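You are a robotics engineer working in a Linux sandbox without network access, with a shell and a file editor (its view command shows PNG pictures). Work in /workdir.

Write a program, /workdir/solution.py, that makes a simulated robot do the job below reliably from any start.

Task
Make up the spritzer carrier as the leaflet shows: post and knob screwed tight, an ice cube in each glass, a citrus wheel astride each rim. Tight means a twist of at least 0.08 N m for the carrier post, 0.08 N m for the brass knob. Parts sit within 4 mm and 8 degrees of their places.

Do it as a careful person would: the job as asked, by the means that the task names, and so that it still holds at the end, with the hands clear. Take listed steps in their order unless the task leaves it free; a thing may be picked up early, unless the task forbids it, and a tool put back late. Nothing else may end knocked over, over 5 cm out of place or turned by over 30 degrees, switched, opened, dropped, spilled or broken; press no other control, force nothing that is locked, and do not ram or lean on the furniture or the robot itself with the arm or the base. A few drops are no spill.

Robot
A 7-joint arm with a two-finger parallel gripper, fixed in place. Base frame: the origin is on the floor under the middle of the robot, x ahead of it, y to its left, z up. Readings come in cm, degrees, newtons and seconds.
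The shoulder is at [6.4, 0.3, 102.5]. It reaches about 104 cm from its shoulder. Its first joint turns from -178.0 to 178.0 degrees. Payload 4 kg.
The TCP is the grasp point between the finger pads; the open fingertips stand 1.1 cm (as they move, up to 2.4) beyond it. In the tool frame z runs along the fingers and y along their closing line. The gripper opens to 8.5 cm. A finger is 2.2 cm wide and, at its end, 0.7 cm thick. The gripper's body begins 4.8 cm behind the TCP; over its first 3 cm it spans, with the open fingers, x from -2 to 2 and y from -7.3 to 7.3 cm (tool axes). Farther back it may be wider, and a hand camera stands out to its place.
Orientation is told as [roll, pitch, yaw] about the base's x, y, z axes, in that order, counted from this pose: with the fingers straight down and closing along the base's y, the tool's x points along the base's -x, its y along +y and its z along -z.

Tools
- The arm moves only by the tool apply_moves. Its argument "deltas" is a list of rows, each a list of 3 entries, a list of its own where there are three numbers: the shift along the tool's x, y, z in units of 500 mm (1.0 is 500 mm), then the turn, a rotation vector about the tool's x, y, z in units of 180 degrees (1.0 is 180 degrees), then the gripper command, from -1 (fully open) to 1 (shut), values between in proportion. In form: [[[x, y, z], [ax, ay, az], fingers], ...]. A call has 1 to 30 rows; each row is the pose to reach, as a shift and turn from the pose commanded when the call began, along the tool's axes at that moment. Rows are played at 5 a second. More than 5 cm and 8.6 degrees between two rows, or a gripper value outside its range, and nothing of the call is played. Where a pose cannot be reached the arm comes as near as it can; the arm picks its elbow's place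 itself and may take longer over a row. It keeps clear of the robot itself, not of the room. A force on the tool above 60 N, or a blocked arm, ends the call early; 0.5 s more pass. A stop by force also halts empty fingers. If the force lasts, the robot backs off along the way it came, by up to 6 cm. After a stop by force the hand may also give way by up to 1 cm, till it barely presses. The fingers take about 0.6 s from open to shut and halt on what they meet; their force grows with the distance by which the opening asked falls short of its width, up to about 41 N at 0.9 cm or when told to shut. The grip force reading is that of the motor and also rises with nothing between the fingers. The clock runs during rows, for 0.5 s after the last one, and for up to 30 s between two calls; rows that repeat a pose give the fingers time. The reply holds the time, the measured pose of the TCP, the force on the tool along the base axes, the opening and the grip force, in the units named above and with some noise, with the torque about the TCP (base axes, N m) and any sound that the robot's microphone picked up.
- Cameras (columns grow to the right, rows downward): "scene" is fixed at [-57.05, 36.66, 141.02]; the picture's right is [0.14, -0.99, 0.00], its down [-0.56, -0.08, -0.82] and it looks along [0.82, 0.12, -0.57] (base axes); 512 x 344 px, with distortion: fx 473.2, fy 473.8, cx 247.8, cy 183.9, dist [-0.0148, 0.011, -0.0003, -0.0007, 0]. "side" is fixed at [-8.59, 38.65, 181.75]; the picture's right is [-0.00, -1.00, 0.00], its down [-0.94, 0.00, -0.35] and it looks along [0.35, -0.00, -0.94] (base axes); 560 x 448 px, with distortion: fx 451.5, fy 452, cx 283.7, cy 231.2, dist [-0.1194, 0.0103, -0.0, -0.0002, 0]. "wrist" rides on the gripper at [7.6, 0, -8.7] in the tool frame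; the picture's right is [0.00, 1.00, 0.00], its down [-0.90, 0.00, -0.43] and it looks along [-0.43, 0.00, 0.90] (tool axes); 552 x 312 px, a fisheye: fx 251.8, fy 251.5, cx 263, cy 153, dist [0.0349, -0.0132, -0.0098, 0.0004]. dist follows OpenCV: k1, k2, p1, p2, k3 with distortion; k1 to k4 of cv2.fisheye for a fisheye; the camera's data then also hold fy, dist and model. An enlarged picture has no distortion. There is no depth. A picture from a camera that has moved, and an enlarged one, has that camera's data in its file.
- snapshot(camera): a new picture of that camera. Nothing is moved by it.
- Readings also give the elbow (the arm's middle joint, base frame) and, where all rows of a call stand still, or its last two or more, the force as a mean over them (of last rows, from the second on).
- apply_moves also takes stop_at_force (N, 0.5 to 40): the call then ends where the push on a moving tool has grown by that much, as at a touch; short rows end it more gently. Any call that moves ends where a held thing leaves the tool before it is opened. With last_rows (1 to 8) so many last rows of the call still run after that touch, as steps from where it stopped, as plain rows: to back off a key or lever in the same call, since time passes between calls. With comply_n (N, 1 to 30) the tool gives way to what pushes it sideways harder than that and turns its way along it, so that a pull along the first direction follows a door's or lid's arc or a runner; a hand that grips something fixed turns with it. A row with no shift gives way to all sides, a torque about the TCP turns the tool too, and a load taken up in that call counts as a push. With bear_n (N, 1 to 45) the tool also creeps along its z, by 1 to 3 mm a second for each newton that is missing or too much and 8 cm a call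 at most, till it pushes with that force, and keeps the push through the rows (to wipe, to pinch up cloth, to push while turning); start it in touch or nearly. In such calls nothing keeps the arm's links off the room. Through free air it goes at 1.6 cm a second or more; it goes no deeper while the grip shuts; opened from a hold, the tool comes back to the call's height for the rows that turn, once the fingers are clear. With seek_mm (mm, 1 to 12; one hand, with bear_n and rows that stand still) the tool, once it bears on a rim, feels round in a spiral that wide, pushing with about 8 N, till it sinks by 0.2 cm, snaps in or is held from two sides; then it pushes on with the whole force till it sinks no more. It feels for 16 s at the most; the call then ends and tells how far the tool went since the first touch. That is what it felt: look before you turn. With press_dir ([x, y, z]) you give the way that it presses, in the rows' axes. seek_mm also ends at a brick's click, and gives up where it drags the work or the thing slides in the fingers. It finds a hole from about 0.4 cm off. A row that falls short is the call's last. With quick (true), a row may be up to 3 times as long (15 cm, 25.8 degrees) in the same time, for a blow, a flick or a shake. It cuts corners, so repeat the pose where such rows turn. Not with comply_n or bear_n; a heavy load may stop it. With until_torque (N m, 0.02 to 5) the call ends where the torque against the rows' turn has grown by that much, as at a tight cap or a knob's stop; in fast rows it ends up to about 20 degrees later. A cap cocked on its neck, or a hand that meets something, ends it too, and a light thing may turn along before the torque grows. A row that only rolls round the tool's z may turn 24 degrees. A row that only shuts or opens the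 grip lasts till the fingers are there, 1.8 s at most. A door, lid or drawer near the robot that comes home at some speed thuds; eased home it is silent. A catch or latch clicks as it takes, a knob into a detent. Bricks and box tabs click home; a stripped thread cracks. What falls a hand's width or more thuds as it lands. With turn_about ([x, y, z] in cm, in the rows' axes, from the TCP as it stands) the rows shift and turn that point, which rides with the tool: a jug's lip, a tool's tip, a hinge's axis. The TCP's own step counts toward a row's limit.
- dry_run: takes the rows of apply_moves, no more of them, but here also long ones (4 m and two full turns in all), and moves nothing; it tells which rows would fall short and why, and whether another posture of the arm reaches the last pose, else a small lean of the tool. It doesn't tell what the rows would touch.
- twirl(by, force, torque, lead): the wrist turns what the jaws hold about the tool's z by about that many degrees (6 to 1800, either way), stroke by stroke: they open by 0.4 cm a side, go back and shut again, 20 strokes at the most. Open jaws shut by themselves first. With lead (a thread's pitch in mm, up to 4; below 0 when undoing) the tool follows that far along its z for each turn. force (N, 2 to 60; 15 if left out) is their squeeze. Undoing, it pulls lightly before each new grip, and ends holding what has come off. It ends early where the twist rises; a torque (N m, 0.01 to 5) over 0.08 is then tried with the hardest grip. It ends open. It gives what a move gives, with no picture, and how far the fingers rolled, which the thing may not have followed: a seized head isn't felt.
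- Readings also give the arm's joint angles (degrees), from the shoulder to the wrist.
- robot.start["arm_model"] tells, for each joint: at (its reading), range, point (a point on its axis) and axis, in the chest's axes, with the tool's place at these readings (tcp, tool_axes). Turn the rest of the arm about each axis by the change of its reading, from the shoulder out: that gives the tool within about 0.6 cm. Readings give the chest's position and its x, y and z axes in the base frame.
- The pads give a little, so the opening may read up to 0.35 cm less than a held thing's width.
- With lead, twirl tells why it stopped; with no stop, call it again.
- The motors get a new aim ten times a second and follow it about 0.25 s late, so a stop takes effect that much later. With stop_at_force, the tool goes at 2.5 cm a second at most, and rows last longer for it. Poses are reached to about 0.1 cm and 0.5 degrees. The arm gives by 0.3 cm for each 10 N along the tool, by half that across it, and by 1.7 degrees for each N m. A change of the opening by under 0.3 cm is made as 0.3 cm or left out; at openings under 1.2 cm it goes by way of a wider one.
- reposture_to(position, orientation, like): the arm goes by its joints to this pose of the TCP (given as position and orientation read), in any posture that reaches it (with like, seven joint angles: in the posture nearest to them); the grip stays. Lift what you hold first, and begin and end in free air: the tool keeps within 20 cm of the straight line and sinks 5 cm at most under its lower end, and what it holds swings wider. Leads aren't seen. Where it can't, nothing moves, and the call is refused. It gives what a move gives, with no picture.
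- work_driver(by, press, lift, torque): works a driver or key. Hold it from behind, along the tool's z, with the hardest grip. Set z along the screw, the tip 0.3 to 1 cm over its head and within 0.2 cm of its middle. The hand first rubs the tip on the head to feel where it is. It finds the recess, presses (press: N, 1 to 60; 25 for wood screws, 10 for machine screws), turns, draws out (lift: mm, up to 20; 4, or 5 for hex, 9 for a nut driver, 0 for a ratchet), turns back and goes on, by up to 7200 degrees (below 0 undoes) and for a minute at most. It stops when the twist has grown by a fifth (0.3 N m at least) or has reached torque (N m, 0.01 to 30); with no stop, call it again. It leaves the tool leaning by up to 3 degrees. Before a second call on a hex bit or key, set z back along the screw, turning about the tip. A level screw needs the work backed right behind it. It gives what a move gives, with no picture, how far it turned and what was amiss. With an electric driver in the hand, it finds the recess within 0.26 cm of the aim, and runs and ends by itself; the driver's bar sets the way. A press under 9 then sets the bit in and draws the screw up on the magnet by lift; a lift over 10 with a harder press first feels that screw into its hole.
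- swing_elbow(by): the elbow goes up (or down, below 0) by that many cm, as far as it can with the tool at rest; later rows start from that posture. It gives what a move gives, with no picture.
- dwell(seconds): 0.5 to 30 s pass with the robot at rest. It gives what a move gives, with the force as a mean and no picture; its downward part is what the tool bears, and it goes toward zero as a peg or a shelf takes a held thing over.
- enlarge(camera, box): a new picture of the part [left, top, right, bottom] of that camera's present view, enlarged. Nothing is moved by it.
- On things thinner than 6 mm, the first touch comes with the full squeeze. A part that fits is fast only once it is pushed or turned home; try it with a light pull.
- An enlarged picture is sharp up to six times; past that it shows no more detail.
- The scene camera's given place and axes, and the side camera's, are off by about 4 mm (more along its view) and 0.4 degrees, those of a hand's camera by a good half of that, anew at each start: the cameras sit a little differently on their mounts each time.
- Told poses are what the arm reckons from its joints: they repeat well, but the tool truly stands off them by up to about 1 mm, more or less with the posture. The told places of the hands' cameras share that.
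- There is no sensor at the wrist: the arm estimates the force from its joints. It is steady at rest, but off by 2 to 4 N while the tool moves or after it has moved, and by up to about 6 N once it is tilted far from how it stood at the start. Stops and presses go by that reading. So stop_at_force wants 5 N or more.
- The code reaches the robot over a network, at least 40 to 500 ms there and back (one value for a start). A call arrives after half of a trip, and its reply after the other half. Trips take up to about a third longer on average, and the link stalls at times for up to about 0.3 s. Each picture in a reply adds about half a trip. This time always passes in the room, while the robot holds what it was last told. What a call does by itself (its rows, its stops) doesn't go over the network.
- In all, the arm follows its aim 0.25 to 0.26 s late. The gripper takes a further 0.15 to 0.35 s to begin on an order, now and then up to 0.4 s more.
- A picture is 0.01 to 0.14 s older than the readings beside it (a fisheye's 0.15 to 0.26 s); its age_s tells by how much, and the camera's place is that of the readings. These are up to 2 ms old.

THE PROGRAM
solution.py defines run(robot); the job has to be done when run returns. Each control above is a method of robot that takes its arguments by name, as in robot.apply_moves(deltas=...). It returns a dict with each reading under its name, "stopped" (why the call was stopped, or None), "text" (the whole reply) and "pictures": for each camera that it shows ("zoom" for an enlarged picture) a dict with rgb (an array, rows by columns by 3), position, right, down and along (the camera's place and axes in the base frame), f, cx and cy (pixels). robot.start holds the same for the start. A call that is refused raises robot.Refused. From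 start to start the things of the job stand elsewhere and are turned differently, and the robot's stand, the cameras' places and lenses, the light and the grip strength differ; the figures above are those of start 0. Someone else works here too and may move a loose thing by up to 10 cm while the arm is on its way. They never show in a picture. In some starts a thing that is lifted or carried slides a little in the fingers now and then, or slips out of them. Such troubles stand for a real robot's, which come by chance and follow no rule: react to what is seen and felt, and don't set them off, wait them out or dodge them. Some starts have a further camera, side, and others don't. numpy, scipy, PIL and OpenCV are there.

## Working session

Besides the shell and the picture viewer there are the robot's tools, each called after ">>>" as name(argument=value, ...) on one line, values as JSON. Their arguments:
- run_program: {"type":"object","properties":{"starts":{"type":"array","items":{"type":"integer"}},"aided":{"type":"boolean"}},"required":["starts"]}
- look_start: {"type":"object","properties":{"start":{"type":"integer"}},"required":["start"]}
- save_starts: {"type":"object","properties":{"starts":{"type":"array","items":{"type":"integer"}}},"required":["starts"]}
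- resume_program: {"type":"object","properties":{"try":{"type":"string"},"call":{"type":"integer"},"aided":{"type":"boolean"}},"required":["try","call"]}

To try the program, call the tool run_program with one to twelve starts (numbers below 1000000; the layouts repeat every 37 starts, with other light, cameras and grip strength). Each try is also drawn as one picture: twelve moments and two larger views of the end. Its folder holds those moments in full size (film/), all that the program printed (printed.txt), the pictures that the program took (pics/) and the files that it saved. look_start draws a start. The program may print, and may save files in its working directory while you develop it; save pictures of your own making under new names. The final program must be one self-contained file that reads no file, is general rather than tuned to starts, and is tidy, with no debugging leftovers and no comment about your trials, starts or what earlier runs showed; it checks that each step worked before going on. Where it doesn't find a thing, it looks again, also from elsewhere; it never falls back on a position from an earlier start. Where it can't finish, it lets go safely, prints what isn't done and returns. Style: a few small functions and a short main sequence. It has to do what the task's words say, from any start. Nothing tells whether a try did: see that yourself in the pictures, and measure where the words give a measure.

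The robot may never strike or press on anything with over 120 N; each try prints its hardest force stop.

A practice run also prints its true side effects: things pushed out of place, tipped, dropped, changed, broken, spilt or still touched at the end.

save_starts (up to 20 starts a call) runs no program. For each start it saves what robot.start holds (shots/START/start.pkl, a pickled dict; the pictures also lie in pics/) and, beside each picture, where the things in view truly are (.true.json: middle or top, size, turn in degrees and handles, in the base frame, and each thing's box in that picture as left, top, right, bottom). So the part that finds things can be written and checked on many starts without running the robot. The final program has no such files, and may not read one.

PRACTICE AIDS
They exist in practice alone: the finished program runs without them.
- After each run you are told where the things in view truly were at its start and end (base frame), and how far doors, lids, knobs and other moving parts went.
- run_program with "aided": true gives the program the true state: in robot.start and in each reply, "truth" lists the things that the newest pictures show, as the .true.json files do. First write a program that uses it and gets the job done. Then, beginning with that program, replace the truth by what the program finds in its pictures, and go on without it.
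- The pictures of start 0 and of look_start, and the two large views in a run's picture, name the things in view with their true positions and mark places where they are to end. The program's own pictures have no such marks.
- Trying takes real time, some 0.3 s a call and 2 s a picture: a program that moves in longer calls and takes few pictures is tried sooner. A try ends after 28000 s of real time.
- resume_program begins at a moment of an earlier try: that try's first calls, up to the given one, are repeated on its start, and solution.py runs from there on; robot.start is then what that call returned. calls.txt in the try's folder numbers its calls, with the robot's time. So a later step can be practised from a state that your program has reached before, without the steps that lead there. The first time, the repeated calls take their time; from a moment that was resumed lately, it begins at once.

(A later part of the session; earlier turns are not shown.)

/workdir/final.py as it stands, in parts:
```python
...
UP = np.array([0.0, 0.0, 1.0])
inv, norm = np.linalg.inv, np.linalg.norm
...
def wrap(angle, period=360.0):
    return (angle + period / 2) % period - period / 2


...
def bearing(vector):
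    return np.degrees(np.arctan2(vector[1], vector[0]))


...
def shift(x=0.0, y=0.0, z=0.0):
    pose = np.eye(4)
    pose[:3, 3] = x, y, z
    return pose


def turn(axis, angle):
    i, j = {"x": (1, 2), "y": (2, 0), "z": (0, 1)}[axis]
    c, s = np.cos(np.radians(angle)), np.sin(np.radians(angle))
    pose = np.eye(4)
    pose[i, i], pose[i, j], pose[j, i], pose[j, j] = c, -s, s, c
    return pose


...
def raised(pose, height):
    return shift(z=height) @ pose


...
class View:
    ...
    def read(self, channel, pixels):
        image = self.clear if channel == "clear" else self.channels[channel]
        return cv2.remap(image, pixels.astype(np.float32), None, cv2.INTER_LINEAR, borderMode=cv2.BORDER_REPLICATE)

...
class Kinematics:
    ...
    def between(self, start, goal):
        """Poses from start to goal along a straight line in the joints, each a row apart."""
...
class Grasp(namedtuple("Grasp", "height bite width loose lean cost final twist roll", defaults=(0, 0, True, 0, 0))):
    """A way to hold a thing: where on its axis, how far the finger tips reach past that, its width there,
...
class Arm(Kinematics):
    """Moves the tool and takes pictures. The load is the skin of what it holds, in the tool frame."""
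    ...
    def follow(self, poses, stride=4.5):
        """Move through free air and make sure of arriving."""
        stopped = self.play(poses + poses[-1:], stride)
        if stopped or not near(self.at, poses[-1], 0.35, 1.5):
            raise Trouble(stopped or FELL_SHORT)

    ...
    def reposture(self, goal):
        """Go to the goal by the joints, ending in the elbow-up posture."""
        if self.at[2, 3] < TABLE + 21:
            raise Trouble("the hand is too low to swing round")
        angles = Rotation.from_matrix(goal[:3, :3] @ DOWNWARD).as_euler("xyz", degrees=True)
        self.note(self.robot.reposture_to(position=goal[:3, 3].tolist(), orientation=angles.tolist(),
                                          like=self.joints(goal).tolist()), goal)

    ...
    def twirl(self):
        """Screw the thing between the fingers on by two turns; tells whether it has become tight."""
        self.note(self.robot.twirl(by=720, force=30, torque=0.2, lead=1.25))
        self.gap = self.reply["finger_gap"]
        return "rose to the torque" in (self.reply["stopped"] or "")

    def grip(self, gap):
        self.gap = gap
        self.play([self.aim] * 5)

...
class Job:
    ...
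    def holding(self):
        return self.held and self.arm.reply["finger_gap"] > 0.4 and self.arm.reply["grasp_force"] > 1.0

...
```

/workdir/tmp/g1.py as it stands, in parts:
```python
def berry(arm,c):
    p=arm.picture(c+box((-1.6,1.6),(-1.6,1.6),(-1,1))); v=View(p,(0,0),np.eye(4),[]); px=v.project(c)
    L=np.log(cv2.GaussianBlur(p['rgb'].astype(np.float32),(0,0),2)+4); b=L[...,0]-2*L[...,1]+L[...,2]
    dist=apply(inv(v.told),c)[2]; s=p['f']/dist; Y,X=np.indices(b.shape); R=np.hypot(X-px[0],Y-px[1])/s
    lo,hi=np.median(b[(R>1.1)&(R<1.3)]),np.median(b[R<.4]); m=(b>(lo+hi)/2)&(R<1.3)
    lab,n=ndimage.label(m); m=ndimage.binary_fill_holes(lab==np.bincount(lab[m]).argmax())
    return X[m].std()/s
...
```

>>> run_program(starts=[145,115,61,142,67], aided=true)

```text
start 145: the program ran to its end; ended at 511 s after 341 calls; force stops 0; side effects: sp ice broken; picture: runs/065_start145/film.png
truly, at the start (base frame, cm): spritzer carrier middle [44.8, 41.4, 76.0], turned -48.0 degrees; spritzer glass middle [32.1, 56.2, 78.2], turned -119.0 degrees; berry ice cube middle [49.4, 16.9, 75.9], turned -61.0 degrees; lime wheel middle [63.2, 32.8, 76.9], turned 28.0 degrees; spritzer glass middle [7.0, 58.7, 78.2], turned 65.0 degrees; berry ice cube middle [52.9, 12.0, 75.9], turned -57.0 degrees; lemon wheel middle [65.6, 28.2, 76.9], turned 28.0 degrees; spritzer glass middle [18.0, 72.9, 78.2], turned 143.0 degrees; berry ice cube middle [54.3, 20.3, 75.9], turned -53.0 degrees; lime wheel middle [68.1, 23.6, 76.9], turned 28.0 degrees; spritzer glass middle [26.1, 30.3, 78.2], turned -57.0 degrees; berry ice cube middle [57.8, 15.4, 75.9], turned -49.0 degrees; lemon wheel middle [70.5, 19.0, 76.9], turned 28.0 degrees; carrier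 post middle [20.6, 54.6, 75.4], turned 129.0 degrees; brass knob middle [18.1, 42.2, 75.6], turned 42.0 degrees
truly, at the end (base frame, cm): spritzer carrier middle [44.8, 41.4, 76.0], turned -48.0 degrees; spritzer glass middle [32.1, 56.2, 78.2], turned -119.0 degrees; berry ice cube middle [49.5, 16.8, 75.9], turned -61.0 degrees; lime wheel middle [63.2, 32.8, 76.9], turned 28.0 degrees; spritzer glass middle [7.0, 58.7, 78.2], turned 65.0 degrees; berry ice cube middle [52.9, 11.8, 75.9], turned -57.0 degrees; lemon wheel middle [65.6, 28.2, 76.9], turned 28.0 degrees; spritzer glass middle [18.0, 72.9, 78.2], turned 143.0 degrees; berry ice cube middle [54.3, 20.1, 75.9], turned -53.0 degrees; lime wheel middle [68.1, 23.6, 76.9], turned 28.0 degrees; spritzer glass middle [26.1, 30.3, 78.2], turned -57.0 degrees; berry ice cube middle [57.8, 15.4, 75.9], turned -49.0 degrees; lemon wheel middle [70.5, 19.0, 76.9], turned 28.0 degrees; carrier post middle [20.6, 54.6, 75.4], turned 129.0 degrees; brass knob middle [18.1, 42.2, 75.6], turned 42.0 degrees; ice dish middle [53.6, 16.1, 74.6], turned -55.0 degrees
(-0.07,) 16 [2.78 0.85]
(-0.1,) 16 [2.76 1.25]
(-0.1,) 16 [2.76 1.4 ]
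(-0.13,) 16 [2.74 2.1 ]
(-0.13,) 16 [2.74 1.95]
(-0.16,) 16 [2.73 3.25]
(-0.08, -0.38) 2 [2.6 8.3] 1:X(2.25)
(-0.08, -0.38) 1  0:X(2.44)

start 115: the program ran to its end; ended at 803 s after 439 calls; force stops 0; side effects: sp ice broken; picture: runs/065_start115/film.png
truly, at the start (base frame, cm): spritzer carrier middle [44.5, 37.1, 76.0], turned -76.0 degrees; spritzer glass middle [18.2, 38.9, 78.2], turned -149.0 degrees; berry ice cube middle [50.6, 8.5, 75.9], turned -63.0 degrees; lime wheel middle [61.3, 19.8, 76.9], turned 56.0 degrees; spritzer glass middle [21.6, 28.0, 78.2], turned 118.0 degrees; berry ice cube middle [53.8, 3.5, 75.9], turned -59.0 degrees; lemon wheel middle [65.6, 16.9, 76.9], turned 56.0 degrees; spritzer glass middle [14.1, 48.8, 78.2], turned -38.0 degrees; berry ice cube middle [55.6, 11.8, 75.9], turned -55.0 degrees; lime wheel middle [70.0, 14.0, 76.9], turned 56.0 degrees; spritzer glass middle [26.8, 51.8, 78.2], turned -44.0 degrees; berry ice cube middle [58.9, 6.8, 75.9], turned -51.0 degrees; lemon wheel middle [74.3, 11.2, 76.9], turned 56.0 degrees; carrier post middle [31.7, 22.1, 75.4], turned 146.0 degrees; brass knob middle [44.4, 69.6, 75.6], turned 14.0 degrees
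truly, at the end (base frame, cm): spritzer carrier middle [44.5, 37.1, 76.0], turned -76.0 degrees; spritzer glass middle [18.2, 38.9, 78.2], turned -149.0 degrees; berry ice cube middle [50.5, 8.5, 75.9], turned -63.0 degrees; lime wheel middle [61.3, 19.8, 76.9], turned 56.0 degrees; spritzer glass middle [21.6, 28.0, 78.2], turned 118.0 degrees; berry ice cube middle [53.7, 3.5, 75.9], turned -59.0 degrees; lemon wheel middle [65.6, 16.9, 76.9], turned 56.0 degrees; spritzer glass middle [14.1, 48.8, 78.2], turned -38.0 degrees; berry ice cube middle [55.6, 11.8, 75.9], turned -55.0 degrees; lime wheel middle [70.0, 14.0, 76.9], turned 56.0 degrees; spritzer glass middle [26.8, 51.8, 78.2], turned -44.0 degrees; berry ice cube middle [58.8, 6.8, 75.9], turned -51.0 degrees; lemon wheel middle [74.3, 11.2, 76.9], turned 56.0 degrees; carrier post middle [31.7, 22.1, 75.4], turned 146.0 degrees; brass knob middle [44.4, 69.6, 75.6], turned 14.0 degrees; ice dish middle [54.7, 7.6, 74.6], turned -57.0 degrees
(-0.07,) 16 [2.78 1.05]
(-0.1,) 16 [2.76 1.3 ]
(-0.1,) 16 [2.76 1.4 ]
(-0.13,) 16 [2.74 2.05]
(-0.13,) 16 [2.74 2.15]
(-0.16,) 10 [2.71 3.2 ] 9:X(2.41)
(-0.08, -0.38) 16 [2.6 8.3]
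(-0.08, -0.38) 16 [2.6  8.25]

start 61: the program ran to its end; ended at 731 s after 456 calls; force stops 0; side effects: none; picture: runs/065_start61/film.png
truly, at the start (base frame, cm): spritzer carrier middle [41.2, 47.6, 76.0], turned 104.0 degrees; spritzer glass middle [8.7, 62.0, 78.2], turned 116.0 degrees; berry ice cube middle [46.3, 19.7, 75.9], turned -33.0 degrees; lime wheel middle [60.4, 36.1, 76.9], turned 49.0 degrees; spritzer glass middle [30.2, 31.8, 78.2], turned 140.0 degrees; berry ice cube middle [51.7, 17.0, 75.9], turned -29.0 degrees; lemon wheel middle [64.3, 32.6, 76.9], turned 49.0 degrees; spritzer glass middle [18.5, 57.9, 78.2], turned -171.0 degrees; berry ice cube middle [49.0, 25.0, 75.9], turned -25.0 degrees; lime wheel middle [68.2, 29.2, 76.9], turned 49.0 degrees; spritzer glass middle [19.8, 76.1, 78.2], turned 71.0 degrees; berry ice cube middle [54.4, 22.3, 75.9], turned -21.0 degrees; lemon wheel middle [72.1, 25.8, 76.9], turned 49.0 degrees; carrier post middle [26.3, 69.8, 75.4], turned 36.0 degrees; brass knob middle [12.0, 48.1, 75.6], turned -136.0 degrees
truly, at the end (base frame, cm): spritzer carrier middle [41.2, 47.6, 76.0], turned 104.0 degrees; spritzer glass middle [8.7, 62.0, 78.2], turned 116.0 degrees; berry ice cube middle [46.3, 19.7, 75.9], turned -33.0 degrees; lime wheel middle [60.4, 36.1, 76.9], turned 49.0 degrees; spritzer glass middle [30.2, 31.8, 78.2], turned 140.0 degrees; berry ice cube middle [51.7, 17.1, 75.9], turned -29.0 degrees; lemon wheel middle [64.3, 32.6, 76.9], turned 49.0 degrees; spritzer glass middle [18.5, 57.9, 78.2], turned -171.0 degrees; berry ice cube middle [49.0, 25.0, 75.9], turned -25.0 degrees; lime wheel middle [68.2, 29.2, 76.9], turned 49.0 degrees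; spritzer glass middle [19.8, 76.1, 78.2], turned 71.0 degrees; berry ice cube middle [54.4, 22.3, 75.9], turned -21.0 degrees; lemon wheel middle [72.1, 25.8, 76.9], turned 49.0 degrees; carrier post middle [26.3, 69.8, 75.4], turned 36.0 degrees; brass knob middle [12.0, 48.1, 75.6], turned -136.0 degrees; ice dish middle [50.4, 21.0, 74.6], turned -27.0 degrees
(-0.07,) 16 [2.79 0.8 ]
(-0.1,) 16 [2.79 0.75]
(-0.1,) 16 [2.74 2.  ] 0:1(2.71)
(-0.13,) 16 [2.63 0.95] 0:X(2.70) 4:X
(-0.13,) 16 [2.63 1.3 ] 2:X(2.70) 8:X(2.65) 10:X
(-0.16,) 16 [2.55 1.95] 0:X(2.70) 1:X(2.65)
(-0.08, -0.38) 16 [2.63 6.4 ] 13:6(2.74) 14:X
(-0.08, -0.38) 16 [2.63 6.5 ]

start 142: the program ran to its end; ended at 632 s after 423 calls; force stops 0; side effects: sp ice broken; picture: runs/065_start142/film.png
truly, at the start (base frame, cm): spritzer carrier middle [35.8, 37.7, 76.0], turned -54.0 degrees; spritzer glass middle [9.8, 47.2, 78.2], turned 100.0 degrees; berry ice cube middle [44.0, 15.7, 75.9], turned -52.0 degrees; lime wheel middle [56.7, 32.3, 76.9], turned 25.0 degrees; spritzer glass middle [23.1, 59.6, 78.2], turned 126.0 degrees; berry ice cube middle [48.2, 11.4, 75.9], turned -48.0 degrees; lemon wheel middle [58.8, 27.6, 76.9], turned 25.0 degrees; spritzer glass middle [2.4, 60.4, 78.2], turned -157.0 degrees; berry ice cube middle [48.3, 19.9, 75.9], turned -44.0 degrees; lime wheel middle [61.0, 22.9, 76.9], turned 25.0 degrees; spritzer glass middle [21.5, 48.1, 78.2], turned 42.0 degrees; berry ice cube middle [52.5, 15.5, 75.9], turned -40.0 degrees; lemon wheel middle [63.2, 18.2, 76.9], turned 25.0 degrees; carrier post middle [17.0, 74.0, 75.4], turned -52.0 degrees; brass knob middle [14.4, 32.4, 75.6], turned -101.0 degrees; ice dish middle [48.2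, 15.6, 74.6], turned -46.0 degrees
truly, at the end (base frame, cm): spritzer carrier middle [35.8, 37.7, 76.0], turned -54.0 degrees; spritzer glass middle [9.8, 47.2, 78.2], turned 100.0 degrees; berry ice cube middle [43.9, 15.7, 75.9], turned -52.0 degrees; lime wheel middle [56.7, 32.3, 76.9], turned 25.0 degrees; spritzer glass middle [23.1, 59.6, 78.2], turned 126.0 degrees; berry ice cube middle [48.2, 11.4, 75.9], turned -48.0 degrees; lemon wheel middle [58.8, 27.6, 76.9], turned 25.0 degrees; spritzer glass middle [2.4, 60.4, 78.2], turned -157.0 degrees; berry ice cube middle [48.2, 19.9, 75.9], turned -44.0 degrees; lime wheel middle [61.0, 22.9, 76.9], turned 25.0 degrees; spritzer glass middle [21.5, 48.1, 78.2], turned 42.0 degrees; berry ice cube middle [52.5, 15.5, 75.9], turned -40.0 degrees; lemon wheel middle [63.2, 18.2, 76.9], turned 25.0 degrees; carrier post middle [17.0, 74.0, 75.4], turned -52.0 degrees; brass knob middle [14.4, 32.4, 75.6], turned -101.0 degrees; ice dish middle [48.2, 15.6, 74.6], turned -46.0 degrees
(-0.07,) 16 [2.79 0.75]
(-0.1,) 16 [2.77 1.35]
(-0.1,) 16 [2.77 1.35]
(-0.13,) 16 [2.76 1.8 ]
(-0.13,) 16 [2.76 2.15]
(-0.16,) 16 [2.74 3.25]
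(-0.08, -0.38) 8 [ 2.58 10.25] 0:10(2.72) 1:X 6:10(2.66) 7:X(2.10)
(-0.08, -0.38) 16 [2.58 8.35]

start 67: the program ran to its end; ended at 624 s after 424 calls; force stops 0; side effects: sp ice broken; picture: runs/065_start67/film.png
truly, at the start (base frame, cm): spritzer carrier middle [44.6, 54.1, 76.0], turned 42.0 degrees; spritzer glass middle [33.0, 38.9, 78.2], turned -84.0 degrees; berry ice cube middle [48.5, 27.0, 75.9], turned -75.0 degrees; lime wheel middle [60.8, 41.5, 76.9], turned 36.0 degrees; spritzer glass middle [23.5, 81.5, 78.2], turned -178.0 degrees; berry ice cube middle [50.6, 21.4, 75.9], turned -71.0 degrees; lemon wheel middle [63.8, 37.3, 76.9], turned 36.0 degrees; spritzer glass middle [28.2, 69.0, 78.2], turned -177.0 degrees; berry ice cube middle [54.0, 29.1, 75.9], turned -67.0 degrees; lime wheel middle [66.9, 33.1, 76.9], turned 36.0 degrees; spritzer glass middle [18.0, 66.1, 78.2], turned 53.0 degrees; berry ice cube middle [56.2, 23.5, 75.9], turned -63.0 degrees; lemon wheel middle [69.9, 28.9, 76.9], turned 36.0 degrees; carrier post middle [35.7, 75.1, 75.4], turned 137.0 degrees; brass knob middle [24.0, 47.2, 75.6], turned -166.0 degrees; ice dish middle [52.3, 25.2, 74.6], turned -69.0 degrees
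truly, at the end (base frame, cm): spritzer carrier middle [44.6, 54.1, 76.0], turned 42.0 degrees; spritzer glass middle [33.0, 38.9, 78.2], turned -84.0 degrees; berry ice cube middle [48.4, 27.1, 75.9], turned -75.0 degrees; lime wheel middle [60.8, 41.5, 76.9], turned 36.0 degrees; spritzer glass middle [23.5, 81.5, 78.2], turned -178.0 degrees; berry ice cube middle [50.6, 21.4, 75.9], turned -71.0 degrees; lemon wheel middle [63.8, 37.3, 76.9], turned 36.0 degrees; spritzer glass middle [28.2, 69.0, 78.2], turned -177.0 degrees; berry ice cube middle [53.9, 29.1, 75.9], turned -67.0 degrees; lime wheel middle [66.9, 33.1, 76.9], turned 36.0 degrees; spritzer glass middle [18.0, 66.1, 78.2], turned 53.0 degrees; berry ice cube middle [56.2, 23.5, 75.9], turned -63.0 degrees; lemon wheel middle [69.9, 28.9, 76.9], turned 36.0 degrees; carrier post middle [35.7, 75.1, 75.4], turned 137.0 degrees; brass knob middle [24.0, 47.2, 75.6], turned -166.0 degrees; ice dish middle [52.4, 25.3, 74.6], turned -69.0 degrees
(-0.07,) 16 [2.81 0.7 ]
(-0.1,) 16 [2.75 1.2 ]
(-0.1,) 16 [2.75 1.1 ]
(-0.13,) 16 [2.55 1.4 ] 5:X(2.60)
(-0.13,) 5 [2.73 2.  ] 3:X(2.50) 4:X(2.33)
(-0.16,) 16 [2.44 2.7 ] 0:X(2.49)
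(-0.08, -0.38) 16 [2.64 7.  ]
(-0.08, -0.38) 16 [2.64 6.95]
```

```bash
cd /workdir && cat > tmp/g2.py <<'E'

def run(robot):
    arm=Arm(robot); cubes=[t for t in robot.start['truth'] if 'cube' in t['name']]; first=True
    def true(c):
        r=robot.enlarge(camera='wrist',box=[230,150,300,220]); t=min((t for t in r['truth'] if 'cube' in t['name']),key=lambda t:norm(t['centre']-c)); return t
    for t,g in zip(cubes,(2.78,2.765,2.75,2.733)):
        o=[]
        for k in range(3):
            c=np.array(t['centre']); az=bearing(c-arm.shoulder); yaw=az+wrap(t['yaw']-az,90)
            tool=shift(*c[:2],74.5)@turn('z',yaw+(-2,0,2)[k])@Grasp(2.35,.45,2.8,4.2).tool
            up=raised(tool,22 if first else 8)
            if first: arm.reposture(up); first=False
            arm.gap=4.2; arm.follow(arm.between(arm.aim,up)); arm.follow([raised(tool,3)]); arm.follow([tool],1.0)
            try:
                arm.grip(g); f='%.2f/%.1f'%(arm.reply['finger_gap'],arm.reply['grasp_force'])
                arm.follow([raised(tool,h) for h in np.arange(0.5,5,.75)]); t=true(c)
                if t['centre'][2]<77: o.append(f+' miss'); continue
                hi=raised(tool,20); arm.follow([hi]); far=shift(*arm.shoulder)@turn('z',25)@shift(*-arm.shoulder)@hi@turn('z',40)
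                arm.follow(arm.between(hi,far)); arm.follow(arm.between(far,hi)); arm.follow([raised(tool,4)]); t=true(c+4*UP)
                o.append(f+' dz%.1f t%s %.1f'%(t['centre'][2]-79.9,t['tilt'],arm.reply['grasp_force'])); arm.follow([tool],1.0)
            except Trouble: o.append('X%.0f'%arm.at[2,3])
            arm.grip(4.2); t=true(c)
        print(g,*o,sep=' | ')
        arm.gap=4.2; arm.follow([raised(arm.aim,8)])
E
cat final.py tmp/g2.py > solution.py
```

```text
(no output)
```

>>> run_program(starts=[145,61,67,92,113,120], aided=true)

```text
start 145: the program ran to its end; ended at 135 s after 93 calls; force stops 0; side effects: none; picture: runs/066_start145/film.png
truly, at the start (base frame, cm): spritzer carrier middle [44.8, 41.4, 76.0], turned -48.0 degrees; spritzer glass middle [32.1, 56.2, 78.2], turned -119.0 degrees; berry ice cube middle [49.4, 16.9, 75.9], turned -61.0 degrees; lime wheel middle [63.2, 32.8, 76.9], turned 28.0 degrees; spritzer glass middle [7.0, 58.7, 78.2], turned 65.0 degrees; berry ice cube middle [52.9, 12.0, 75.9], turned -57.0 degrees; lemon wheel middle [65.6, 28.2, 76.9], turned 28.0 degrees; spritzer glass middle [18.0, 72.9, 78.2], turned 143.0 degrees; berry ice cube middle [54.3, 20.3, 75.9], turned -53.0 degrees; lime wheel middle [68.1, 23.6, 76.9], turned 28.0 degrees; spritzer glass middle [26.1, 30.3, 78.2], turned -57.0 degrees; berry ice cube middle [57.8, 15.4, 75.9], turned -49.0 degrees; lemon wheel middle [70.5, 19.0, 76.9], turned 28.0 degrees; carrier post middle [20.6, 54.6, 75.4], turned 129.0 degrees; brass knob middle [18.1, 42.2, 75.6], turned 42.0 degrees
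truly, at the end (base frame, cm): spritzer carrier middle [44.8, 41.4, 76.0], turned -48.0 degrees; spritzer glass middle [32.1, 56.2, 78.2], turned -119.0 degrees; berry ice cube middle [49.6, 16.8, 75.9], turned -61.0 degrees; lime wheel middle [63.2, 32.8, 76.9], turned 28.0 degrees; spritzer glass middle [7.0, 58.7, 78.2], turned 65.0 degrees; berry ice cube middle [53.1, 11.8, 75.9], turned -57.0 degrees; lemon wheel middle [65.6, 28.2, 76.9], turned 28.0 degrees; spritzer glass middle [18.0, 72.9, 78.2], turned 143.0 degrees; berry ice cube middle [54.3, 19.8, 75.9], turned -53.0 degrees; lime wheel middle [68.1, 23.6, 76.9], turned 28.0 degrees; spritzer glass middle [26.1, 30.3, 78.2], turned -57.0 degrees; berry ice cube middle [58.0, 15.2, 75.9], turned -49.0 degrees; lemon wheel middle [70.5, 19.0, 76.9], turned 28.0 degrees; carrier post middle [20.6, 54.6, 75.4], turned 129.0 degrees; brass knob middle [18.1, 42.2, 75.6], turned 42.0 degrees; ice dish middle [53.6, 16.1, 74.6], turned -55.0 degrees
2.78 | 2.81/1.0 dz0.0 t0 0.9 | 2.81/0.5 dz0.0 t0 0.6 | 2.81/0.4 miss
2.765 | 2.81/0.4 miss | 2.81/0.8 miss | 2.81/0.0 miss
2.75 | 2.81/0.7 miss | 2.81/0.6 miss | 2.81/0.3 miss
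2.733 | 2.81/0.4 miss | 2.81/0.3 miss | 2.81/0.5 miss

start 61: the program ran to its end; ended at 129 s after 85 calls; force stops 0; side effects: none; picture: runs/066_start61/film.png
truly, at the start (base frame, cm): spritzer carrier middle [41.2, 47.6, 76.0], turned 104.0 degrees; spritzer glass middle [8.7, 62.0, 78.2], turned 116.0 degrees; berry ice cube middle [46.3, 19.7, 75.9], turned -33.0 degrees; lime wheel middle [60.4, 36.1, 76.9], turned 49.0 degrees; spritzer glass middle [30.2, 31.8, 78.2], turned 140.0 degrees; berry ice cube middle [51.7, 17.0, 75.9], turned -29.0 degrees; lemon wheel middle [64.3, 32.6, 76.9], turned 49.0 degrees; spritzer glass middle [18.5, 57.9, 78.2], turned -171.0 degrees; berry ice cube middle [49.0, 25.0, 75.9], turned -25.0 degrees; lime wheel middle [68.2, 29.2, 76.9], turned 49.0 degrees; spritzer glass middle [19.8, 76.1, 78.2], turned 71.0 degrees; berry ice cube middle [54.4, 22.3, 75.9], turned -21.0 degrees; lemon wheel middle [72.1, 25.8, 76.9], turned 49.0 degrees; carrier post middle [26.3, 69.8, 75.4], turned 36.0 degrees; brass knob middle [12.0, 48.1, 75.6], turned -136.0 degrees
truly, at the end (base frame, cm): spritzer carrier middle [41.2, 47.6, 76.0], turned 104.0 degrees; spritzer glass middle [8.7, 62.0, 78.2], turned 116.0 degrees; berry ice cube middle [46.1, 19.6, 75.9], turned -33.0 degrees; lime wheel middle [60.4, 36.1, 76.9], turned 49.0 degrees; spritzer glass middle [30.2, 31.8, 78.2], turned 140.0 degrees; berry ice cube middle [51.6, 16.9, 75.9], turned -29.0 degrees; lemon wheel middle [64.3, 32.6, 76.9], turned 49.0 degrees; spritzer glass middle [18.5, 57.9, 78.2], turned -171.0 degrees; berry ice cube middle [49.2, 25.0, 75.9], turned -25.0 degrees; lime wheel middle [68.2, 29.2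, 76.9], turned 49.0 degrees; spritzer glass middle [19.8, 76.1, 78.2], turned 71.0 degrees; berry ice cube middle [54.4, 22.3, 75.9], turned -21.0 degrees; lemon wheel middle [72.1, 25.8, 76.9], turned 49.0 degrees; carrier post middle [26.3, 69.8, 75.4], turned 36.0 degrees; brass knob middle [12.0, 48.1, 75.6], turned -136.0 degrees; ice dish middle [50.3, 21.0, 74.6], turned -27.0 degrees
2.78 | 2.81/1.0 dz0.0 t0 0.6 | 2.81/0.1 miss | 2.81/0.2 miss
2.765 | 2.81/0.5 miss | 2.81/0.1 miss | 2.81/0.9 miss
2.75 | 2.81/0.0 miss | 2.81/0.2 miss | 2.81/0.9 miss
2.733 | 2.81/0.2 miss | 2.81/0.0 miss | 2.81/0.3 miss

start 67: the program ran to its end; ended at 133 s after 93 calls; force stops 0; side effects: none; picture: runs/066_start67/film.png
truly, at the start (base frame, cm): spritzer carrier middle [44.6, 54.1, 76.0], turned 42.0 degrees; spritzer glass middle [33.0, 38.9, 78.2], turned -84.0 degrees; berry ice cube middle [48.5, 27.0, 75.9], turned -75.0 degrees; lime wheel middle [60.8, 41.5, 76.9], turned 36.0 degrees; spritzer glass middle [23.5, 81.5, 78.2], turned -178.0 degrees; berry ice cube middle [50.6, 21.4, 75.9], turned -71.0 degrees; lemon wheel middle [63.8, 37.3, 76.9], turned 36.0 degrees; spritzer glass middle [28.2, 69.0, 78.2], turned -177.0 degrees; berry ice cube middle [54.0, 29.1, 75.9], turned -67.0 degrees; lime wheel middle [66.9, 33.1, 76.9], turned 36.0 degrees; spritzer glass middle [18.0, 66.1, 78.2], turned 53.0 degrees; berry ice cube middle [56.2, 23.5, 75.9], turned -63.0 degrees; lemon wheel middle [69.9, 28.9, 76.9], turned 36.0 degrees; carrier post middle [35.7, 75.1, 75.4], turned 137.0 degrees; brass knob middle [24.0, 47.2, 75.6], turned -166.0 degrees; ice dish middle [52.3, 25.2, 74.6], turned -69.0 degrees
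truly, at the end (base frame, cm): spritzer carrier middle [44.6, 54.1, 76.0], turned 42.0 degrees; spritzer glass middle [33.0, 38.9, 78.2], turned -84.0 degrees; berry ice cube middle [48.3, 27.1, 75.9], turned -75.0 degrees; lime wheel middle [60.8, 41.5, 76.9], turned 36.0 degrees; spritzer glass middle [23.5, 81.5, 78.2], turned -178.0 degrees; berry ice cube middle [50.5, 21.6, 75.9], turned -71.0 degrees; lemon wheel middle [63.8, 37.3, 76.9], turned 36.0 degrees; spritzer glass middle [28.2, 69.0, 78.2], turned -177.0 degrees; berry ice cube middle [53.9, 29.2, 75.9], turned -67.0 degrees; lime wheel middle [66.9, 33.1, 76.9], turned 36.0 degrees; spritzer glass middle [18.0, 66.1, 78.2], turned 53.0 degrees; berry ice cube middle [56.2, 23.7, 75.9], turned -63.0 degrees; lemon wheel middle [69.9, 28.9, 76.9], turned 36.0 degrees; carrier post middle [35.7, 75.1, 75.4], turned 137.0 degrees; brass knob middle [24.0, 47.2, 75.6], turned -166.0 degrees; ice dish middle [52.3, 25.2, 74.6], turned -69.0 degrees
2.78 | 2.81/0.7 dz0.0 t0 1.4 | 2.81/0.4 dz0.0 t0 0.1 | 2.81/0.3 miss
2.765 | 2.81/0.1 miss | 2.81/0.0 miss | 2.81/0.1 miss
2.75 | 2.81/0.1 miss | 2.81/0.1 miss | 2.81/0.3 miss
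2.733 | 2.81/0.5 miss | 2.81/0.1 miss | 2.81/0.1 miss

start 92: the program ran to its end; ended at 166 s after 93 calls; force stops 0; side effects: none; picture: runs/066_start92/film.png
truly, at the start (base frame, cm): spritzer carrier middle [28.9, 28.7, 76.0], turned -136.0 degrees; spritzer glass middle [27.7, 53.1, 78.2], turned 164.0 degrees; berry ice cube middle [39.8, 10.0, 75.9], turned -35.0 degrees; lime wheel middle [50.6, 26.7, 76.9], turned 51.0 degrees; spritzer glass middle [6.8, 44.6, 78.2], turned -165.0 degrees; berry ice cube middle [45.0, 7.1, 75.9], turned -31.0 degrees; lemon wheel middle [54.6, 23.4, 76.9], turned 51.0 degrees; spritzer glass middle [43.1, 40.3, 78.2], turned -139.0 degrees; berry ice cube middle [42.7, 15.2, 75.9], turned -27.0 degrees; lime wheel middle [58.6, 20.1, 76.9], turned 51.0 degrees; spritzer glass middle [8.5, 64.2, 78.2], turned -6.0 degrees; berry ice cube middle [48.0, 12.3, 75.9], turned -23.0 degrees; lemon wheel middle [62.7, 16.9, 76.9], turned 51.0 degrees; carrier post middle [19.1, 48.7, 75.4], turned -46.0 degrees; brass knob middle [15.8, 39.3, 75.6], turned -82.0 degrees; garnish holder middle [56.6, 21.8, 75.8], turned -39.0 degrees
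truly, at the end (base frame, cm): spritzer carrier middle [28.9, 28.7, 76.0], turned -136.0 degrees; spritzer glass middle [27.7, 53.1, 78.2], turned 164.0 degrees; berry ice cube middle [39.8, 10.0, 75.9], turned -35.0 degrees; lime wheel middle [50.6, 26.7, 76.9], turned 51.0 degrees; spritzer glass middle [6.8, 44.6, 78.2], turned -165.0 degrees; berry ice cube middle [45.0, 7.0, 75.9], turned -31.0 degrees; lemon wheel middle [54.6, 23.4, 76.9], turned 51.0 degrees; spritzer glass middle [43.1, 40.3, 78.2], turned -139.0 degrees; berry ice cube middle [42.7, 15.2, 75.9], turned -27.0 degrees; lime wheel middle [58.6, 20.1, 76.9], turned 51.0 degrees; spritzer glass middle [8.5, 64.2, 78.2], turned -6.0 degrees; berry ice cube middle [47.9, 12.4, 75.9], turned -23.0 degrees; lemon wheel middle [62.7, 16.9, 76.9], turned 51.0 degrees; carrier post middle [19.1, 48.7, 75.4], turned -46.0 degrees; brass knob middle [15.8, 39.3, 75.6], turned -82.0 degrees; ice dish middle [43.9, 11.1, 74.6], turned -29.0 degrees
2.78 | 2.81/0.0 miss | 2.81/0.1 miss | 2.81/0.2 miss
2.765 | 2.81/0.1 miss | 2.81/0.0 miss | 2.81/0.0 miss
2.75 | 2.81/0.2 miss | 2.81/0.1 miss | 2.81/0.0 miss
2.733 | 2.76/0.5 dz0.0 t0 1.2 | 2.81/0.7 dz0.0 t0 0.5 | 2.81/0.3 miss

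start 113: the program crashed; ended at 47 s after 30 calls; force stops 0; side effects: none; picture: runs/066_start113/film.png
truly, at the start (base frame, cm): spritzer carrier middle [42.7, 36.3, 76.0], turned -43.0 degrees; spritzer glass middle [16.7, 45.8, 78.2], turned -53.0 degrees; berry ice cube middle [45.7, 11.4, 75.9], turned -43.0 degrees; lime wheel middle [54.6, 25.0, 76.9], turned 48.0 degrees; spritzer glass middle [18.2, 68.0, 78.2], turned 40.0 degrees; berry ice cube middle [50.5, 7.8, 75.9], turned -39.0 degrees; lemon wheel middle [58.5, 21.5, 76.9], turned 48.0 degrees; spritzer glass middle [26.9, 60.2, 78.2], turned -33.0 degrees; berry ice cube middle [49.3, 16.2, 75.9], turned -35.0 degrees; lime wheel middle [62.4, 18.1, 76.9], turned 48.0 degrees; spritzer glass middle [11.8, 39.4, 78.2], turned 48.0 degrees; berry ice cube middle [54.1, 12.6, 75.9], turned -31.0 degrees; lemon wheel middle [66.3, 14.6, 76.9], turned 48.0 degrees; carrier post middle [18.1, 34.4, 75.2], turned 156.0 degrees; brass knob middle [9.0, 57.4, 75.6], turned -120.0 degrees; ice dish middle [49.9, 12.0, 74.6], turned -37.0 degrees
truly, at the end (base frame, cm): spritzer carrier middle [42.7, 36.3, 76.0], turned -43.0 degrees; spritzer glass middle [16.7, 45.8, 78.2], turned -53.0 degrees; berry ice cube middle [45.8, 11.0, 75.9], turned -50.0 degrees; lime wheel middle [54.6, 25.0, 76.9], turned 48.0 degrees; spritzer glass middle [18.2, 68.0, 78.2], turned 40.0 degrees; berry ice cube middle [50.5, 7.8, 75.9], turned -39.0 degrees; lemon wheel middle [58.5, 21.5, 76.9], turned 48.0 degrees; spritzer glass middle [26.9, 60.2, 78.2], turned -33.0 degrees; berry ice cube middle [49.3, 16.2, 75.9], turned -35.0 degrees; lime wheel middle [62.4, 18.1, 76.9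], turned 48.0 degrees; spritzer glass middle [11.8, 39.4, 78.2], turned 48.0 degrees; berry ice cube middle [54.1, 12.6, 75.9], turned -31.0 degrees; lemon wheel middle [66.3, 14.6, 76.9], turned 48.0 degrees; carrier post middle [18.1, 34.4, 75.2], turned 156.0 degrees; brass knob middle [9.0, 57.4, 75.6], turned -120.0 degrees; ice dish middle [49.9, 12.0, 74.6], turned -37.0 degrees
Traceback (most recent call last):
  File "solution.py", line 1502, in run
    arm.gap=4.2; arm.follow(arm.between(arm.aim,up)); arm.follow([raised(tool,3)]); arm.follow([tool],1.0)
                 ~~~~~~~~~~^^^^^^^^^^^^^^^^^^^^^^^^^
  File "solution.py", line 763, in follow
    raise Trouble(stopped or FELL_SHORT)
<run_path>.Trouble: the arm fell short

start 120: the program ran to its end; ended at 152 s after 93 calls; force stops 0; side effects: none; picture: runs/066_start120/film.png
truly, at the start (base frame, cm): spritzer carrier middle [43.9, 38.0, 76.0], turned -51.0 degrees; spritzer glass middle [17.6, 74.8, 78.2], turned 115.0 degrees; berry ice cube middle [55.3, 21.7, 75.9], turned -79.0 degrees; lime wheel middle [64.8, 34.7, 76.9], turned 44.0 degrees; spritzer glass middle [24.3, 47.9, 78.2], turned -12.0 degrees; berry ice cube middle [57.0, 16.0, 75.9], turned -75.0 degrees; lemon wheel middle [68.4, 31.0, 76.9], turned 44.0 degrees; spritzer glass middle [31.9, 66.2, 78.2], turned 154.0 degrees; berry ice cube middle [61.1, 23.5, 75.9], turned -71.0 degrees; lime wheel middle [72.1, 27.3, 76.9], turned 44.0 degrees; spritzer glass middle [14.1, 54.2, 78.2], turned -30.0 degrees; berry ice cube middle [62.8, 17.7, 75.9], turned -67.0 degrees; lemon wheel middle [75.7, 23.5, 76.9], turned 44.0 degrees; carrier post middle [38.8, 55.7, 75.4], turned 28.0 degrees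; brass knob middle [5.6, 59.3, 75.6], turned -97.0 degrees; ice dish middle [59.1, 19.7, 74.6], turned -73.0 degrees
truly, at the end (base frame, cm): spritzer carrier middle [43.9, 38.0, 76.0], turned -51.0 degrees; spritzer glass middle [17.6, 74.8, 78.2], turned 115.0 degrees; berry ice cube middle [55.3, 21.8, 75.9], turned -78.0 degrees; lime wheel middle [64.8, 34.7, 76.9], turned 44.0 degrees; spritzer glass middle [24.3, 47.9, 78.2], turned -12.0 degrees; berry ice cube middle [56.9, 16.0, 75.9], turned -75.0 degrees; lemon wheel middle [68.4, 31.0, 76.9], turned 44.0 degrees; spritzer glass middle [31.9, 66.2, 78.2], turned 154.0 degrees; berry ice cube middle [61.0, 23.5, 75.9], turned -71.0 degrees; lime wheel middle [72.1, 27.3, 76.9], turned 44.0 degrees; spritzer glass middle [14.1, 54.2, 78.2], turned -30.0 degrees; berry ice cube middle [62.9, 17.8, 75.9], turned -67.0 degrees; lemon wheel middle [75.7, 23.5, 76.9], turned 44.0 degrees; carrier post middle [38.8, 55.7, 75.4], turned 28.0 degrees; brass knob middle [5.6, 59.3, 75.6], turned -97.0 degrees; ice dish middle [59.1, 19.7, 74.6], turned -73.0 degrees
2.78 | 2.80/1.2 dz-0.1 t0 0.5 | 2.80/0.3 dz-0.1 t0 0.6 | 2.80/0.6 miss
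2.765 | 2.80/0.5 miss | 2.80/0.6 miss | 2.80/0.3 miss
2.75 | 2.80/0.1 miss | 2.80/0.2 miss | 2.80/0.0 miss
2.733 | 2.80/0.1 miss | 2.80/0.5 miss | 2.80/0.2 miss
```

```bash
cd /workdir && python3 - <<'E'
import cv2,glob,numpy as np
F=sorted(glob.glob('/workdir/runs/066_start145/pics/*zoom*.png')); print([f[-12:-9] for f in F])
ims=[cv2.resize(cv2.imread(f),(220,220)) for f in F]
while len(ims)%6: ims.append(0*ims[0])
cv2.imwrite('/workdir/tmp/a.png',np.vstack([np.hstack(ims[i:i+6]) for i in range(0,len(ims),6)]))
E
```

```text
['009', '015', '019', '026', '033', '036', '044', '052', '060', '067', '076', '083', '090', '099', '106', '113']
```

View /workdir/tmp/a.png

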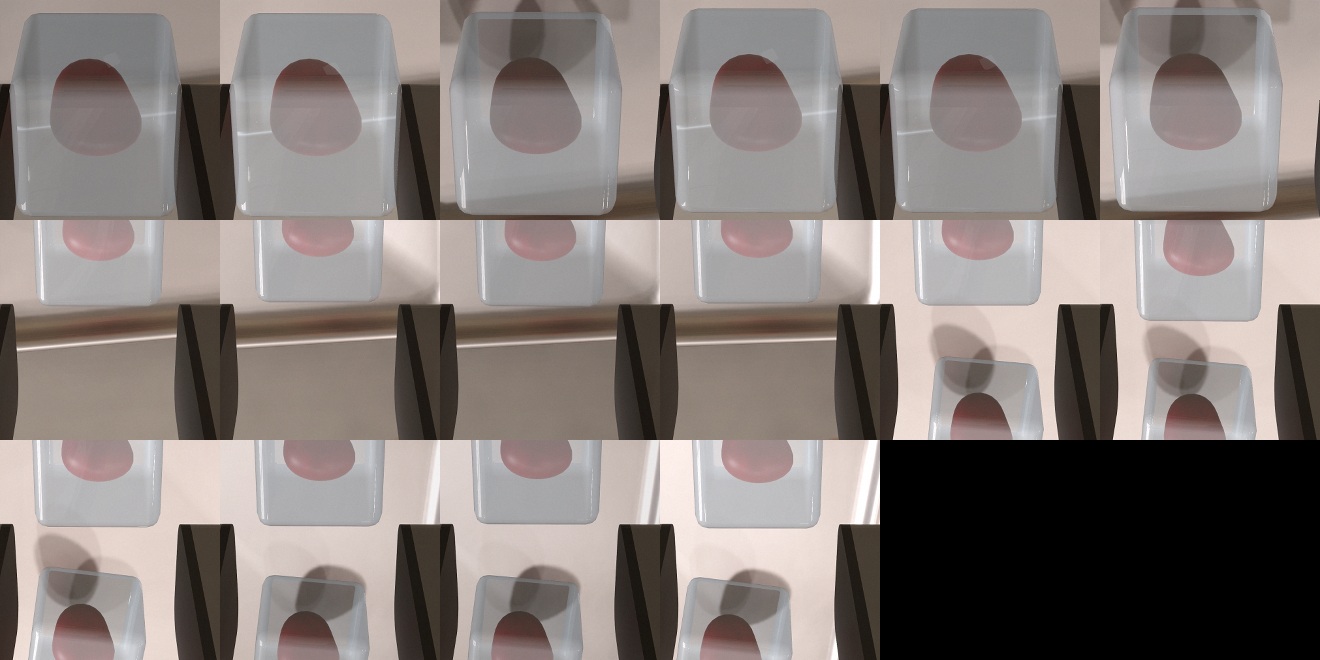

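```bash
cd /workdir && python3 - <<'E'
s=open('tmp/g1.py').read()
s=s[:s.index('def run')]+'''def run(robot):
    arm=Arm(robot); cubes=[t for t in robot.start['truth'] if 'cube' in t['name']]; first=True; rng=np.random.default_rng(1)
    for t,conds in zip(cubes,CONDS):
      for d,q in zip(conds,(0,90)):
        c=np.array(t['centre']); az=bearing(c-arm.shoulder); yaw=az+wrap(t['yaw']-az+45,90)-45+q
        tool=shift(*c[:2],74.5)@turn('z',yaw)@Grasp(2.35,.45,2.8,4.2).tool
        up=raised(tool,22 if first else 8)
        if first: arm.reposture(up); first=False
        arm.gap=4.2; arm.follow(arm.between(arm.aim,up)); arm.follow([raised(tool,3)]); arm.follow([tool],1.0); o=[]; gs=[]; b0=berry(arm,c); w=2.8
        for k in range(N):
            f=''
            try:
                arm.grip(w+d); gs.append((arm.reply['finger_gap'],arm.reply['grasp_force']))
            except Trouble: f='X'
            arm.grip(4.2); arm.follow([tool@shift(y=rng.uniform(-.08,.08))@turn('z',rng.uniform(-1,1))]); w2=2.8*berry(arm,c)/b0
            if f or w2<w-.04: o.append('%d:%s%.2f'%(k,f,w2))
            if w2<w-.04: w=w2
            if w<2.55: break
        print(d,k+1,np.round(np.median(gs,axis=0),2) if gs else '',*o)
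        arm.follow([raised(tool,8)])
N=12
CONDS=[(-.42,-.48),(-.48,-.54),(-.54,-.62),(-.62,-.42)]
'''
open('tmp/g3.py','w').write(s)
E
cat final.py tmp/g3.py > solution.py
```

```text
(no output)
```

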